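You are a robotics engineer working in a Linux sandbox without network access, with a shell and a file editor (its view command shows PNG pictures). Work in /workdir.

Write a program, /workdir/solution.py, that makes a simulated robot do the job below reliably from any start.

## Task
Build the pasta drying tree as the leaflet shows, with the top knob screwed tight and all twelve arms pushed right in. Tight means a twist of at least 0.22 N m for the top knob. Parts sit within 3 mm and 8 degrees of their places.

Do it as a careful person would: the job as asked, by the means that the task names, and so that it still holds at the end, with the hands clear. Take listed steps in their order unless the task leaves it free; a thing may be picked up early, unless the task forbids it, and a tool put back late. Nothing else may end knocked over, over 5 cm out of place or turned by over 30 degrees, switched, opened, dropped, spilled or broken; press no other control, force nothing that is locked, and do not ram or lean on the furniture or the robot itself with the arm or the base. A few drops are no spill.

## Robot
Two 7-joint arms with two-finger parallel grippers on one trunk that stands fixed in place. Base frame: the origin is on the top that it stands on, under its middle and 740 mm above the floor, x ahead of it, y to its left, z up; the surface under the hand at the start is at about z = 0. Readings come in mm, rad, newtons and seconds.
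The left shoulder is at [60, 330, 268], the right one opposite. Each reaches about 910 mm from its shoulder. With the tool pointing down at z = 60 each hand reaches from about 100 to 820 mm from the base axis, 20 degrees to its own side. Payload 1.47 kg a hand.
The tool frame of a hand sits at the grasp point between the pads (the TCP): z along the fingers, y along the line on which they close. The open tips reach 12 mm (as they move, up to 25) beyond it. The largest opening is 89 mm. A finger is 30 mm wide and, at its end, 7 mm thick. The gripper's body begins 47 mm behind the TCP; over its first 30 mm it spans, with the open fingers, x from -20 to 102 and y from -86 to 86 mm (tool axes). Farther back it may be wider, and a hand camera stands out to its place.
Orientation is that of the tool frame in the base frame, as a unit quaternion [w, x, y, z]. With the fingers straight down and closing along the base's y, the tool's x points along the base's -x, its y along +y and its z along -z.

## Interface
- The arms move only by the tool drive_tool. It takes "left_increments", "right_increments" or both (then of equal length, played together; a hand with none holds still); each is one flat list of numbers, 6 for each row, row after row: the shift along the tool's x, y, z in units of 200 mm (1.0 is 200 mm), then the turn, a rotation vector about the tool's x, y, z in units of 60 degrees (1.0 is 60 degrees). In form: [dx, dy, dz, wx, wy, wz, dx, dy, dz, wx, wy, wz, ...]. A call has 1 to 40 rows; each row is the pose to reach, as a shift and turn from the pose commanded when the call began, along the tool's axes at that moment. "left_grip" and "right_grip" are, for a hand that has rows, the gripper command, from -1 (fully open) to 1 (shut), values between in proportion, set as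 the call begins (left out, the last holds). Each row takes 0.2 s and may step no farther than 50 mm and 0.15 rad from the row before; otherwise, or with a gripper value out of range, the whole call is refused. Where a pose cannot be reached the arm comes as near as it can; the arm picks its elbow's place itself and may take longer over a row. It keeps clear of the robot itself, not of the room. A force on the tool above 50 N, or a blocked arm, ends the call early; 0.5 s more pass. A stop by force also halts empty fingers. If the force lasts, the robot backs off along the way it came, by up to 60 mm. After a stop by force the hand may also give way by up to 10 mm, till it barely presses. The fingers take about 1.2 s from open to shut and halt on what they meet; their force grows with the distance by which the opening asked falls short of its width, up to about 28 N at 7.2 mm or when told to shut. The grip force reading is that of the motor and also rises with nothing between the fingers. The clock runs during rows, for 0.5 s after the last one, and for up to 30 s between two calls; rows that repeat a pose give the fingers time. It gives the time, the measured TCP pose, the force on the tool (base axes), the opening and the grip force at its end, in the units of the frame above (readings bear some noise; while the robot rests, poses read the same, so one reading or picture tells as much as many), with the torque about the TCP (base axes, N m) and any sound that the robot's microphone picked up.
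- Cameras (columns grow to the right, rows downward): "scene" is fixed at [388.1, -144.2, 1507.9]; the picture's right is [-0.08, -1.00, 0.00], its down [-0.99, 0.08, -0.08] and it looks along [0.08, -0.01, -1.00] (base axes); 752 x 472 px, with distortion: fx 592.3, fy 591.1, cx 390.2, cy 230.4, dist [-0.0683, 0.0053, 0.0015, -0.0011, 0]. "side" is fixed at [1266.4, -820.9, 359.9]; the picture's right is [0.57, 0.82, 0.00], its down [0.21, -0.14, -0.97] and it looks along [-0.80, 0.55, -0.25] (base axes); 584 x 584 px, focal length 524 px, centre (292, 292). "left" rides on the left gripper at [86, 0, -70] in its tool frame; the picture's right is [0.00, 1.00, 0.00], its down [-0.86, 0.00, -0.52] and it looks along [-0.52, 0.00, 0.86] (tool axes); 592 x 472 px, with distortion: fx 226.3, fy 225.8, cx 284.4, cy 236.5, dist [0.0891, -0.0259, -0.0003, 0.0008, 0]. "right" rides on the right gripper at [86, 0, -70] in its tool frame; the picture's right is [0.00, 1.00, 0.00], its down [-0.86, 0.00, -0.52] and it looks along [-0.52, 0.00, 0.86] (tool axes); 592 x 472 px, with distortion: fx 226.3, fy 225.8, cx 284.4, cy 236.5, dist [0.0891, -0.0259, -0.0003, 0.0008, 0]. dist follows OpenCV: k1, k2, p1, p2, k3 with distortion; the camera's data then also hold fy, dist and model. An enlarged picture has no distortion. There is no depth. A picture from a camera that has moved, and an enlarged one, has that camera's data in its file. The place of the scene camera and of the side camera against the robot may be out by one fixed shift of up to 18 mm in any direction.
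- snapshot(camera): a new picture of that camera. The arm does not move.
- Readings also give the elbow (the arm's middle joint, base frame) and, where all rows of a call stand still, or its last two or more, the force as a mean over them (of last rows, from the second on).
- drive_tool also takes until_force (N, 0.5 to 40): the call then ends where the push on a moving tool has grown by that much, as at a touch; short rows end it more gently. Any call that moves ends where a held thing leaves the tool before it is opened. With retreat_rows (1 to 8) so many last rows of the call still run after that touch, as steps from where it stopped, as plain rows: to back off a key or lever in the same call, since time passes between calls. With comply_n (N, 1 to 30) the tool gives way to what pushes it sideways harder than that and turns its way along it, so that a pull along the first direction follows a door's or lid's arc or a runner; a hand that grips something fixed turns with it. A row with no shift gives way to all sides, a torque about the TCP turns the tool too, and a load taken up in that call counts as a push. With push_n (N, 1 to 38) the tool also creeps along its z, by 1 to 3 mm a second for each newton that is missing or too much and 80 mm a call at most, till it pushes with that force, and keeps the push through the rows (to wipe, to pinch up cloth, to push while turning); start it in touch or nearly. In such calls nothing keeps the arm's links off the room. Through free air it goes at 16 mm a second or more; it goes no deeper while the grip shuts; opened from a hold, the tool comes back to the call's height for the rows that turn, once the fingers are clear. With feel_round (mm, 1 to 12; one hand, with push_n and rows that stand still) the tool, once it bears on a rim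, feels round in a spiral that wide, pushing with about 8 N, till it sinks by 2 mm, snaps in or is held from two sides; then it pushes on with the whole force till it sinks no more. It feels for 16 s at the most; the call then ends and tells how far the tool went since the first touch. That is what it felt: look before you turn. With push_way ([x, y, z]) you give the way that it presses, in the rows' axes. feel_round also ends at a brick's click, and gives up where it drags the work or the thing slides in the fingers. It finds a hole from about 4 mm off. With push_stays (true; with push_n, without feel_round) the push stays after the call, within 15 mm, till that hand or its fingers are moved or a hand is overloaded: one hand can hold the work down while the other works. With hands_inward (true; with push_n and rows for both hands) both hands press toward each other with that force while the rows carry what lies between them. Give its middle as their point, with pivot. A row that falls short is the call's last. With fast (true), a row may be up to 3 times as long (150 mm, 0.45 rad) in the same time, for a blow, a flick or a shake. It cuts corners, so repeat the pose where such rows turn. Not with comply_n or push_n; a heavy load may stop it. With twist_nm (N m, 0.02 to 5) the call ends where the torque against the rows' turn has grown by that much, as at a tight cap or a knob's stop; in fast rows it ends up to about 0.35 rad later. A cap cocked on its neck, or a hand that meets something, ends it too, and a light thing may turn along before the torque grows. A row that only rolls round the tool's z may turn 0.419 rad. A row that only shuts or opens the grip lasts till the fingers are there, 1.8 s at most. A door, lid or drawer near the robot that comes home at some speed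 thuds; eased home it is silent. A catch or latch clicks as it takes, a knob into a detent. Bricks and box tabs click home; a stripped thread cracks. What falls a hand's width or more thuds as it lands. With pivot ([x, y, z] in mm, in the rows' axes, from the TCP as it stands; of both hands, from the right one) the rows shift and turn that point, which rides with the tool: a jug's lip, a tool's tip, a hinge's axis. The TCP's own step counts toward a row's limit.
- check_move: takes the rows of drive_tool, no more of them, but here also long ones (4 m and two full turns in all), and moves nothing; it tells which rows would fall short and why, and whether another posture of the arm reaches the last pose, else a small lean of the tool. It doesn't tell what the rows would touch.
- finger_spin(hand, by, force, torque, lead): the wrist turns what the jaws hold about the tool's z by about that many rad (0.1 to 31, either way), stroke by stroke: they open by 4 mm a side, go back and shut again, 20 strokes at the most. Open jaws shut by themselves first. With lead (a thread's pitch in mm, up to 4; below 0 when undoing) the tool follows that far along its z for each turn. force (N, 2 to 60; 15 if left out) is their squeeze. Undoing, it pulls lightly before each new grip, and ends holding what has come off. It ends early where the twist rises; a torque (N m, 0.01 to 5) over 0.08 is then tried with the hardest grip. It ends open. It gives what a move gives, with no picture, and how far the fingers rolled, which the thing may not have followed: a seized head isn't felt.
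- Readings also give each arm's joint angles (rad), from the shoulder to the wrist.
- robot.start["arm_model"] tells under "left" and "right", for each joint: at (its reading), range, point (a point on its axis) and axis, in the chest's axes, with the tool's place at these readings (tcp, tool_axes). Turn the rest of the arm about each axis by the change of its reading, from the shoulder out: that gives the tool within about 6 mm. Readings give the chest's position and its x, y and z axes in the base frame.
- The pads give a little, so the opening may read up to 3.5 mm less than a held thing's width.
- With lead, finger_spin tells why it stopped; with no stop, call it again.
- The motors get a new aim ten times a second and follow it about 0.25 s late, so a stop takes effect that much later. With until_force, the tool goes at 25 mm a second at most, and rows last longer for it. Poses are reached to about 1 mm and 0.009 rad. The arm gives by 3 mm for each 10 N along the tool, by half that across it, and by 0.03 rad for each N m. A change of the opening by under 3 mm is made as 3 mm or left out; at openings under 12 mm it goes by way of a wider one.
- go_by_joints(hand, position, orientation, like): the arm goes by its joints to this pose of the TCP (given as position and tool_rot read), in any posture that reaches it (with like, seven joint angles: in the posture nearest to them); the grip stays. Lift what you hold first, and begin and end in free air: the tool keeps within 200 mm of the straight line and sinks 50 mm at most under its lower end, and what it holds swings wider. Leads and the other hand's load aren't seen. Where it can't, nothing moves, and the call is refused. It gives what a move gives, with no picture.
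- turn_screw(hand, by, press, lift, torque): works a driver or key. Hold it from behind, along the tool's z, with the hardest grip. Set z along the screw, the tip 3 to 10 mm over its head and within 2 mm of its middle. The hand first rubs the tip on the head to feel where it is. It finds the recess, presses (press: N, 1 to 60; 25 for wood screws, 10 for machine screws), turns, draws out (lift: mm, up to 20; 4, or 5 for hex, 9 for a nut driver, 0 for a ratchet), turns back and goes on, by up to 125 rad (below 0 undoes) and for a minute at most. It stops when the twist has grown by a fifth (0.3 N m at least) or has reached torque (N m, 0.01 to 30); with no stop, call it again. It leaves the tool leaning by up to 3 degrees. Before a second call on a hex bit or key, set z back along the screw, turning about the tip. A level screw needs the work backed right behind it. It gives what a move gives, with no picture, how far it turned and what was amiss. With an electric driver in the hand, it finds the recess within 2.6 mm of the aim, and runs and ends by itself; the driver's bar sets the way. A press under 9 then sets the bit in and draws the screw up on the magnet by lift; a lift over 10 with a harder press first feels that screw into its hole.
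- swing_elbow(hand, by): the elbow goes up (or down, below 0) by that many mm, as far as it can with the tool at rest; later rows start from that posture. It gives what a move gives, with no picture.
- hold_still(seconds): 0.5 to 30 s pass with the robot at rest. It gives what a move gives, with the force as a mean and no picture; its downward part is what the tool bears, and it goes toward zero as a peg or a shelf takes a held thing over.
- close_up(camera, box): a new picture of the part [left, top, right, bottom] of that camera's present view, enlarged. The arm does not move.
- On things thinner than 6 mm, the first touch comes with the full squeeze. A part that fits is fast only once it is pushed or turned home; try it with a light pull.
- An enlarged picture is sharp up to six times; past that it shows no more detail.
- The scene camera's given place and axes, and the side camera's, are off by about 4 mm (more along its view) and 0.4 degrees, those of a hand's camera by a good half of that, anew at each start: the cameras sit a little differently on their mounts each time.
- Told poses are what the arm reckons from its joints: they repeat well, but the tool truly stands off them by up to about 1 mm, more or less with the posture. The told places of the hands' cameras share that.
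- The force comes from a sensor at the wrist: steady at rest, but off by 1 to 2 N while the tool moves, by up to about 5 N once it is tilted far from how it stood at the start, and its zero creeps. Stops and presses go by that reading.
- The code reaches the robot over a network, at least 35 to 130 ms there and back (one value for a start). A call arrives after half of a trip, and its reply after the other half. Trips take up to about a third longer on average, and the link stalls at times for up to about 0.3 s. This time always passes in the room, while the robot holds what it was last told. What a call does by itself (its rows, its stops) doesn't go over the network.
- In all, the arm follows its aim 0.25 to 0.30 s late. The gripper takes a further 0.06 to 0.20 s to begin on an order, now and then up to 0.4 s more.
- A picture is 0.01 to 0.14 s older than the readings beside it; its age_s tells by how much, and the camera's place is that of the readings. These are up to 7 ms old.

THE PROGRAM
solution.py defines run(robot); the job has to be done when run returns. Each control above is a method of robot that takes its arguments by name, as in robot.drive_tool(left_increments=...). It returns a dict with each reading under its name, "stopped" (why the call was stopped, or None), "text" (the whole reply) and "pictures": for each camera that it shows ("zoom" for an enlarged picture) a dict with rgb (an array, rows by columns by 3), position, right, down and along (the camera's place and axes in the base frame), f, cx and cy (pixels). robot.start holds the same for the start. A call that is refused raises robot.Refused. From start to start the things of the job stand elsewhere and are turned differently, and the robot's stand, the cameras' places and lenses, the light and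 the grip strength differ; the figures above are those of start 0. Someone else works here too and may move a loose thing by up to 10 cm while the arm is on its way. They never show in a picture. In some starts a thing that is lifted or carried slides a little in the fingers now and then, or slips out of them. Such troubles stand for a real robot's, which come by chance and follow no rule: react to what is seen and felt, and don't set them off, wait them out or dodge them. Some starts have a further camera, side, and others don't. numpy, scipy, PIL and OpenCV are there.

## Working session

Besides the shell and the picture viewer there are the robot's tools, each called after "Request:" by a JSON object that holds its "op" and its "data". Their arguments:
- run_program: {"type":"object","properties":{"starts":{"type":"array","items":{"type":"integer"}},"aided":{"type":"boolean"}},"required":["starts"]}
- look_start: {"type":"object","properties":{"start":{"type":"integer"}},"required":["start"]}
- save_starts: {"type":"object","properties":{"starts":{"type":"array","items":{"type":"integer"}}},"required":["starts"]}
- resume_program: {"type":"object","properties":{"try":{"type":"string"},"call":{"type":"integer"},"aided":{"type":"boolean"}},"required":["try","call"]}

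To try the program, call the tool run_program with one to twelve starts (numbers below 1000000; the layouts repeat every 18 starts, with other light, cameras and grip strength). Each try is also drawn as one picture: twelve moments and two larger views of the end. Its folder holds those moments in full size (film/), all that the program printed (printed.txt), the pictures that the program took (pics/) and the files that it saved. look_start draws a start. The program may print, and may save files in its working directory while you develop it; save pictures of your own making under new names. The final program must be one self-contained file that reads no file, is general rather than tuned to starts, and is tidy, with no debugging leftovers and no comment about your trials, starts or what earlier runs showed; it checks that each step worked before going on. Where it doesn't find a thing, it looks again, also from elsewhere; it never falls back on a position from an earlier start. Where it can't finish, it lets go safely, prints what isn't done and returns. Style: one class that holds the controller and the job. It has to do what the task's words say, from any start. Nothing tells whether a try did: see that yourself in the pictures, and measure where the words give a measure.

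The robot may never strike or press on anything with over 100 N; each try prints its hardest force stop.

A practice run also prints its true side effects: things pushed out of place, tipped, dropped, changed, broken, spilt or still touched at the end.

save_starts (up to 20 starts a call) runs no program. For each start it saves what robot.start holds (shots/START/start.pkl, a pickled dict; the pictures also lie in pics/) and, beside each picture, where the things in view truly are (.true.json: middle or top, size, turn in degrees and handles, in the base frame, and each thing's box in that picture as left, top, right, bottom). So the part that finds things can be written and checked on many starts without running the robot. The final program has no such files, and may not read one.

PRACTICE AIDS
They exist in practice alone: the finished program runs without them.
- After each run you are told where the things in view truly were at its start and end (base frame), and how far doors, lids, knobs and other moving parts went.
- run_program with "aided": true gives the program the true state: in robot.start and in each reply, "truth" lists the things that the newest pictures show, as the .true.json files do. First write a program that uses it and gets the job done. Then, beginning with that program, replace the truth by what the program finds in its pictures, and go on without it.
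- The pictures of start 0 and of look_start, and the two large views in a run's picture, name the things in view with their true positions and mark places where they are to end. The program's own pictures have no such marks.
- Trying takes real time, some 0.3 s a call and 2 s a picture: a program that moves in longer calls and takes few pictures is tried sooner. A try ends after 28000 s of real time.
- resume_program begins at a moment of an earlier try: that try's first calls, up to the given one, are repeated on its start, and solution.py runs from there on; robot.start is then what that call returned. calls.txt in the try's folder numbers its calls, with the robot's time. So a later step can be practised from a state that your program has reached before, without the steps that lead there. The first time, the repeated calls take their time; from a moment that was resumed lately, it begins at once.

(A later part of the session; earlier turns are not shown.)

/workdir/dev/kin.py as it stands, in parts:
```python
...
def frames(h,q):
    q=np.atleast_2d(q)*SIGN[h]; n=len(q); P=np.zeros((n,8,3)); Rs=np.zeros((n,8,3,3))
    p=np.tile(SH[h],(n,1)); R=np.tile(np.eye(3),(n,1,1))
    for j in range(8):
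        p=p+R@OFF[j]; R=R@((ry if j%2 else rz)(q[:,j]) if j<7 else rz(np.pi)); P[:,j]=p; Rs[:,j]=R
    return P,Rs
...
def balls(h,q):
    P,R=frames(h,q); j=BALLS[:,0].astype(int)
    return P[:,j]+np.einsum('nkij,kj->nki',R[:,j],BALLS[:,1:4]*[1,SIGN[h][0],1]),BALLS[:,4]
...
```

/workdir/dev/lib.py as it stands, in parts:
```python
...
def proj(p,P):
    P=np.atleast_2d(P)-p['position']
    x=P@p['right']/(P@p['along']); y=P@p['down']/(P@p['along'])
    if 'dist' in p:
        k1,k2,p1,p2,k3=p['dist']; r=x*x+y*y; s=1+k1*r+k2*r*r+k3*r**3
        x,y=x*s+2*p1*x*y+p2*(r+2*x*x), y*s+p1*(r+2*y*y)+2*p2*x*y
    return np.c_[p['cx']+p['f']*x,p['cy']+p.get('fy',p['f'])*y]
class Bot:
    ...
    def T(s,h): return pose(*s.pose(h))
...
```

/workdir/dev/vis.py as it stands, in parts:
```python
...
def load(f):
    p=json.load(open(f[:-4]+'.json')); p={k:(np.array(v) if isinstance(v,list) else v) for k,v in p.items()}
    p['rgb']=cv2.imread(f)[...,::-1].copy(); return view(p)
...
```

View /workdir/tmp/a.png

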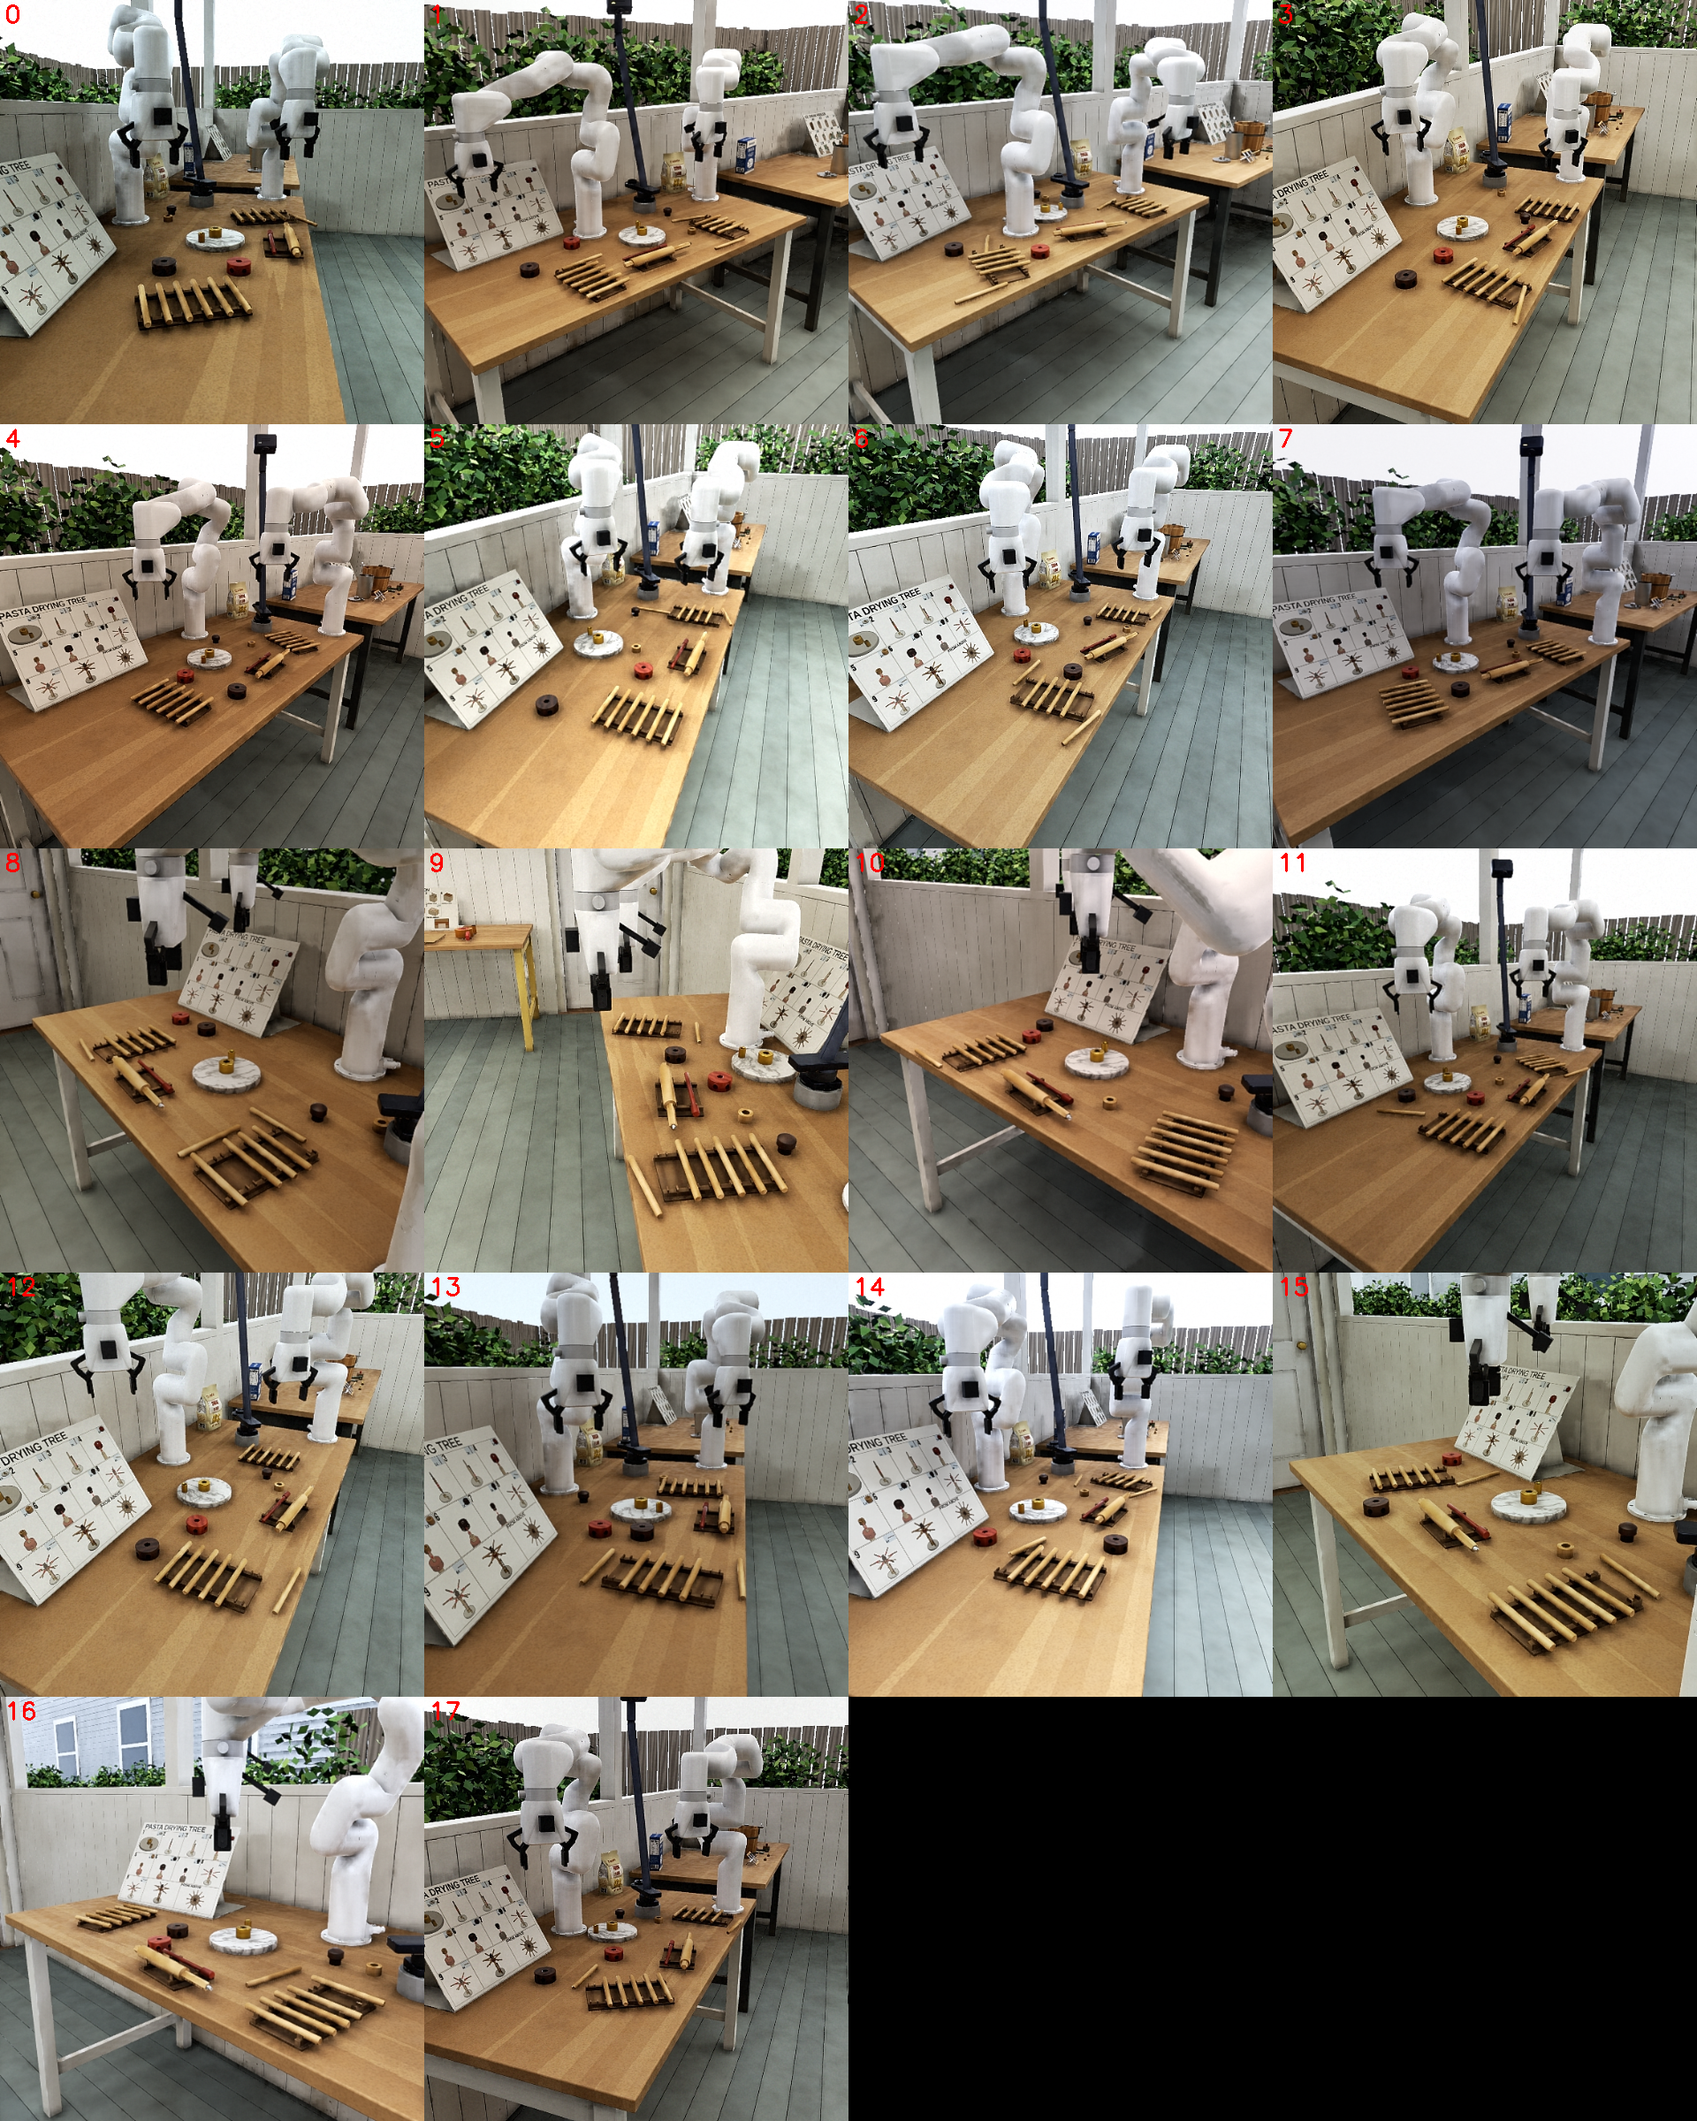

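```bash
cd /workdir; cat > tmp/t.py <<'EOF'
import sys; sys.path.insert(0,'dev')
from lib import *
import kin
MAST=[((0,0,0),(0,0,40),50),((15,0,75),(-70,0,90),38),((-70,0,90),(-150,0,620),22),((-150,0,620),(-100,0,900),22)]
ims=[]
for s,c in ((4,'side'),(7,'side'),(11,'side'),(2,'side'),(9,'side'),(4,'scene'),(2,'scene'),(9,'scene')):
    st=pickle.load(open(f'shots/{s}/start.pkl','rb')); p=st['pictures'][c]; im=cv2.resize(p['rgb'][...,::-1].copy(),None,fx=1,fy=1)
    for a,b,r in MAST:
        for t in np.linspace(0,1,8):
            P=np.array(a)*(1-t)+np.array(b)*t; d=(P-p['position'])@p['along']
            if d>100: cv2.circle(im,tuple(proj(p,P)[0].astype(int).tolist()),int(r*p['f']/d),(0,255,0),1)
    o=np.zeros((584,752,3),np.uint8); o[:im.shape[0],:im.shape[1]]=im; ims.append(o[:,:620]); print(s,c,p['position'])
cv2.imwrite('tmp/a.png',np.vstack([np.hstack(ims[:3]),np.hstack(ims[3:6]),np.hstack(ims[6:]+[0*ims[0]])]))
qr=[1.784,-0.705,-1.632,1.792,-0.335,1.726,-2.318]; ql=[1.876,0.243,-0.586,1.915,-0.377,0.672,1.023]
A,r=balls('right',qr); B,_=balls('left',ql); D=np.linalg.norm(A[0][:,None]-B[0][None],axis=2)-r[:,None]-r[None]; print(D.min(),np.unravel_index(D.argmin(),D.shape))
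for s in range(18): print(s,pickle.load(open(f'shots/{s}/start.pkl','rb'))['pictures']['scene']['position'])
EOF
python3 tmp/t.py
```

```text
4 side [1453.8 -343.2  490.3]
7 side [1408.5 -201.6  453.3]
11 side [1463.6 -466.9  433.9]
2 side [ 1116.1 -1209.7   559.9]
9 side [525.  777.1 506.4]
4 scene [ 465.    89.  1175.1]
2 scene [ 477.9 -344.9 1170.9]
9 scene [-90.   -7.1 769.8]
90.56623452982024 (np.int64(3), np.int64(22))
0 [ 388.1 -144.2 1507.9]
1 [ 531.1 -415.4 1164. ]
2 [ 477.9 -344.9 1170.9]
3 [ 449.9 -322.5 1175.3]
4 [ 465.    89.  1175.1]
5 [ 810.   -42.8 1151.2]
6 [ 826.3   73.7 1159.5]
7 [ 642.7  129.  1474. ]
8 [ 550.3  254.5 1460.1]
9 [-90.   -7.1 769.8]
10 [ 437.2   95.6 1137.1]
11 [ 665.1   -7.7 1182.9]
12 [ 736.6   55.8 1065.7]
13 [ 922.6 -253.2 1079.8]
14 [ 946.4 -157.  1469.8]
15 [ 958.4  -93.6 1475.4]
16 [ 800.6 -120.3 1144.3]
17 [ 286.3  -78.4 1210.1]
```

View /workdir/tmp/a.png

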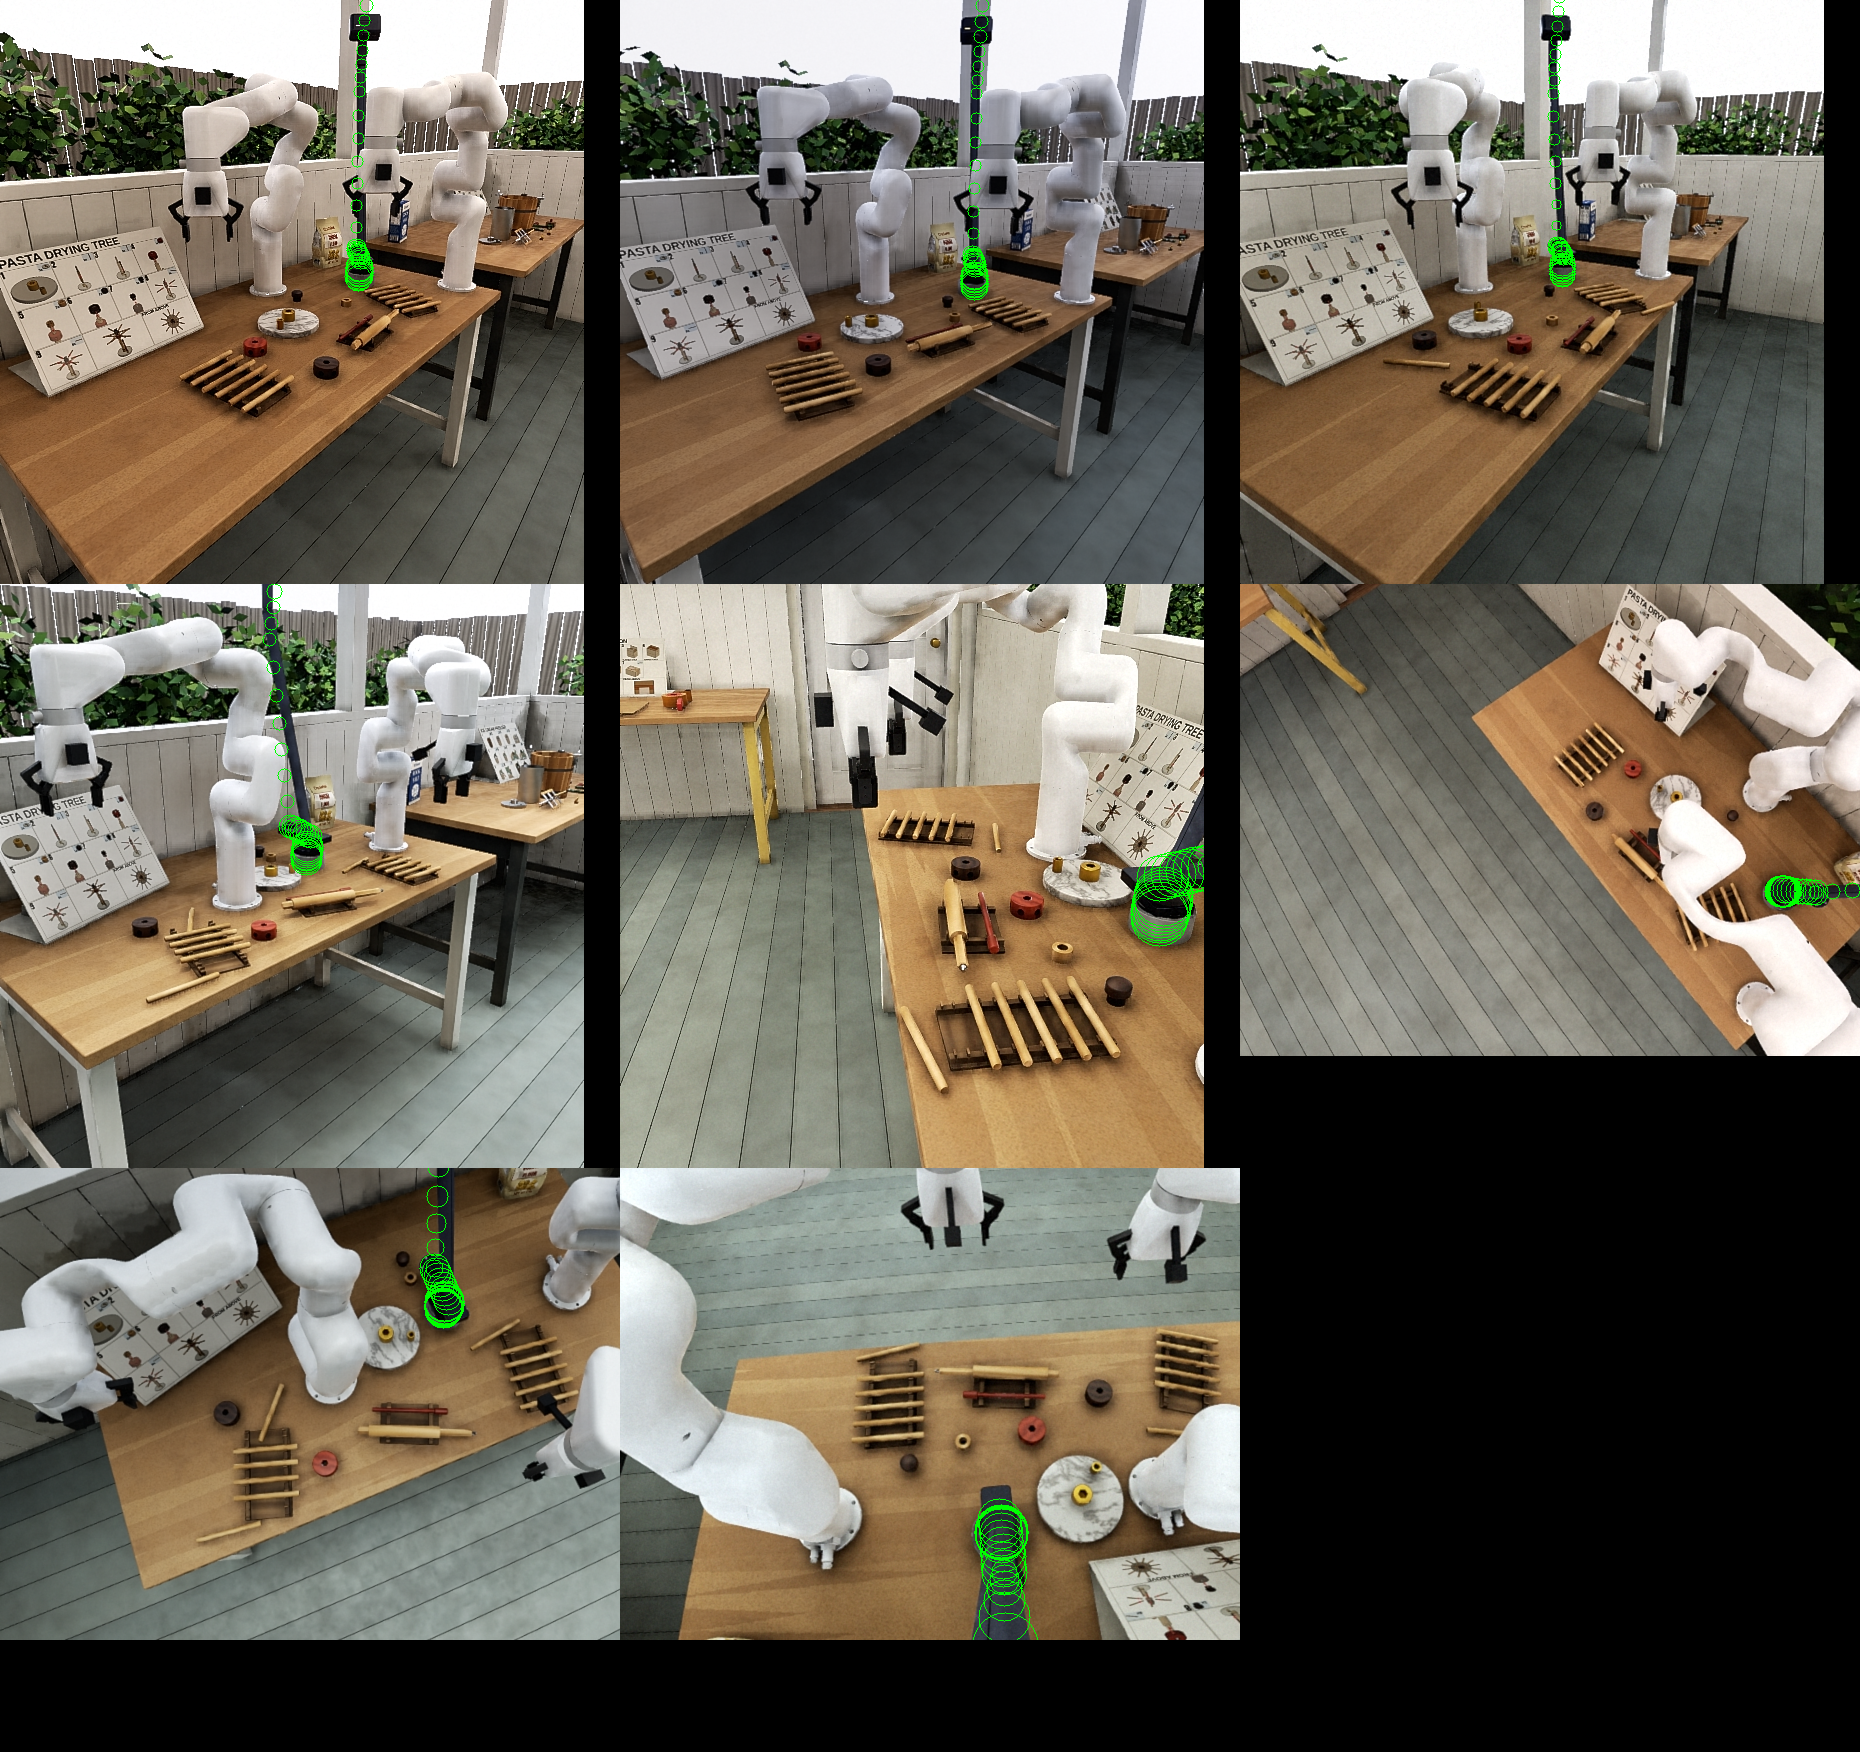

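```bash
cd /workdir; cat > tmp/t.py <<'EOF'
import sys; sys.path.insert(0,'dev')
from lib import *
from scipy.optimize import least_squares
D=pickle.load(open('runs/012_start12/data.pkl','rb'))
for d in D[-6:]: print(d['h'],d['n'],d['q'])
def dist(qr,ql):
    A,r=balls('right',qr); B,_=balls('left',ql); D=np.linalg.norm(A[0][:,None]-B[0][None],axis=2)-r[:,None]-r[None]
    o=np.argsort(D.ravel())[:5]; print([(divmod(int(i),len(r)),int(D.ravel()[i])) for i in o]); print(frames('right',qr)[0][0].round()); print(frames('left',ql)[0][0].round())
dist(D[-4]['q'],D[-1]['q']); dist(D[-2]['q'],D[-1]['q'])
def jac(h,q):
    P,R=frames(h,q); P,R=P[0],R[0]; ax=np.array([R[j][:,1 if j%2 else 2] for j in range(7)]); return np.c_[np.cross(ax,P[7]-P[:7]),ax].T
X=[];Y=[]
for d in D[:-4]:
    J=jac(d['h'],d['q']); W=np.r_[d['F'],np.array(d['M'])*1000]; tau=J.T@W
    e=np.r_[d['T'][:3,3]-d['cmd'][:3,3],Rot.from_matrix(d['T'][:3,:3]@d['cmd'][:3,:3].T).as_rotvec()*150]
    A=J*tau; A[3:]*=150; X.append(A); Y.append(e)
X=np.array(X);Y=np.array(Y)
from scipy.optimize import nnls
c,_=nnls(X.reshape(-1,7)*1e-6,Y.ravel()); print('compliance mrad/Nm',c); r=Y-X@c*1e-6; print(r.std(0),Y.std(0))
for i in range(0,len(Y),7): print(D[i]['h'],Y[i],r[i])
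EOF
python3 tmp/t.py
```

```text
right 71 [-0.764, -0.084, 0.305, 2.108, 0.34, 1.541, -2.553]
left 71 [1.581, 0.084, -0.45, 2.143, 0.084, 0.398, -0.07]
right 76 [-0.764, -0.086, 0.304, 2.11, 0.34, 1.541, -2.555]
left 76 [1.576, 0.082, -0.443, 2.142, 0.091, 0.4, -0.082]
right 77 [1.784, -0.705, -1.632, 1.792, -0.335, 1.726, -2.318]
left 77 [1.876, 0.243, -0.586, 1.915, -0.377, 0.672, 1.023]
[((5, 21), 5), ((5, 22), 10), ((4, 22), 16), ((5, 20), 17), ((4, 21), 31)]
[[  60. -330.  268.]
 [  60. -330.  268.]
 [  60. -330.  268.]
 [  89. -336.  564.]
 [ 394. -490.  483.]
 [ 394. -490.  483.]
 [ 434. -478.  367.]
 [ 403. -410.  237.]]
[[  60.  330.  268.]
 [  60.  330.  268.]
 [  60.  330.  268.]
 [  54.  214.  542.]
 [ 156. -103.  431.]
 [ 156. -103.  431.]
 [ 192. -202.  366.]
 [ 257. -241.  237.]]
[((3, 22), 90), ((3, 21), 98), ((23, 23), 111), ((3, 20), 116), ((2, 22), 131)]
[[  60. -330.  268.]
 [  60. -330.  268.]
 [  60. -330.  268.]
 [ 152. -507.  489.]
 [ 498. -449.  476.]
 [ 498. -449.  476.]
 [ 522. -399.  366.]
 [ 456. -361.  236.]]
[[  60.  330.  268.]
 [  60.  330.  268.]
 [  60.  330.  268.]
 [  54.  214.  542.]
 [ 156. -103.  431.]
 [ 156. -103.  431.]
 [ 192. -202.  366.]
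 [ 257. -241.  237.]]
compliance mrad/Nm [0.   0.19 2.78 1.38 2.65 3.1  0.  ]
[0.45 1.16 1.1  0.61 0.56 0.71] [2.28 6.84 3.28 2.43 1.3  0.79]
right [ 0.33  0.   -0.12 -0.18 -0.29 -0.6 ] [ 0.41  0.18 -0.1  -0.17 -0.3  -0.54]
left [-0.72 -0.05  0.19  0.21 -0.72 -0.87] [-0.42  0.    0.3   0.17 -0.74 -0.79]
right [ 0.04  0.19 -0.2  -0.05 -0.31 -1.12] [ 0.14  0.54 -0.12  0.01 -0.32 -1.03]
left [-0.4   2.09  0.19  0.39 -0.13 -0.71] [-0.25  0.81  1.79 -0.28 -0.47 -0.81]
right [ 2.44 -8.69  2.66 -2.31 -1.12 -2.09] [ 0.47 -0.61  1.45 -0.38  0.62 -0.04]
left [-2.89  5.98 -5.46  3.2   1.46 -1.14] [-0.29  1.99  1.15  0.54  0.18 -0.94]
right [ 2.66 -8.75  3.12 -1.79 -1.35 -0.95] [ 0.29 -0.15  1.78  0.26  0.63  1.29]
left [-2.71  6.67 -4.78  3.78  1.18 -0.08] [-0.7   2.1   2.21  0.95 -0.18 -0.11]
right [ 2.25 -8.98  1.84 -2.33 -1.79 -2.21] [-0.32 -0.17  0.53 -0.17  0.28  0.04]
left [-2.08  6.28 -2.    1.03  0.84 -0.22] [-0.92  2.53  3.22 -1.14 -0.25 -0.34]
right [ 2.34 -9.22  1.84 -2.91 -1.52 -2.42] [ 0.17 -0.5   0.88 -0.77  0.36 -0.24]
left [-2.93  8.1  -6.76  4.54  1.78 -0.59] [-0.83  2.45  1.69  1.14  0.14 -0.69]
right [  4.29 -13.27   3.66  -3.26  -3.06  -2.61] [ 0.55 -0.5   1.66 -0.19 -0.03  0.66]
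```

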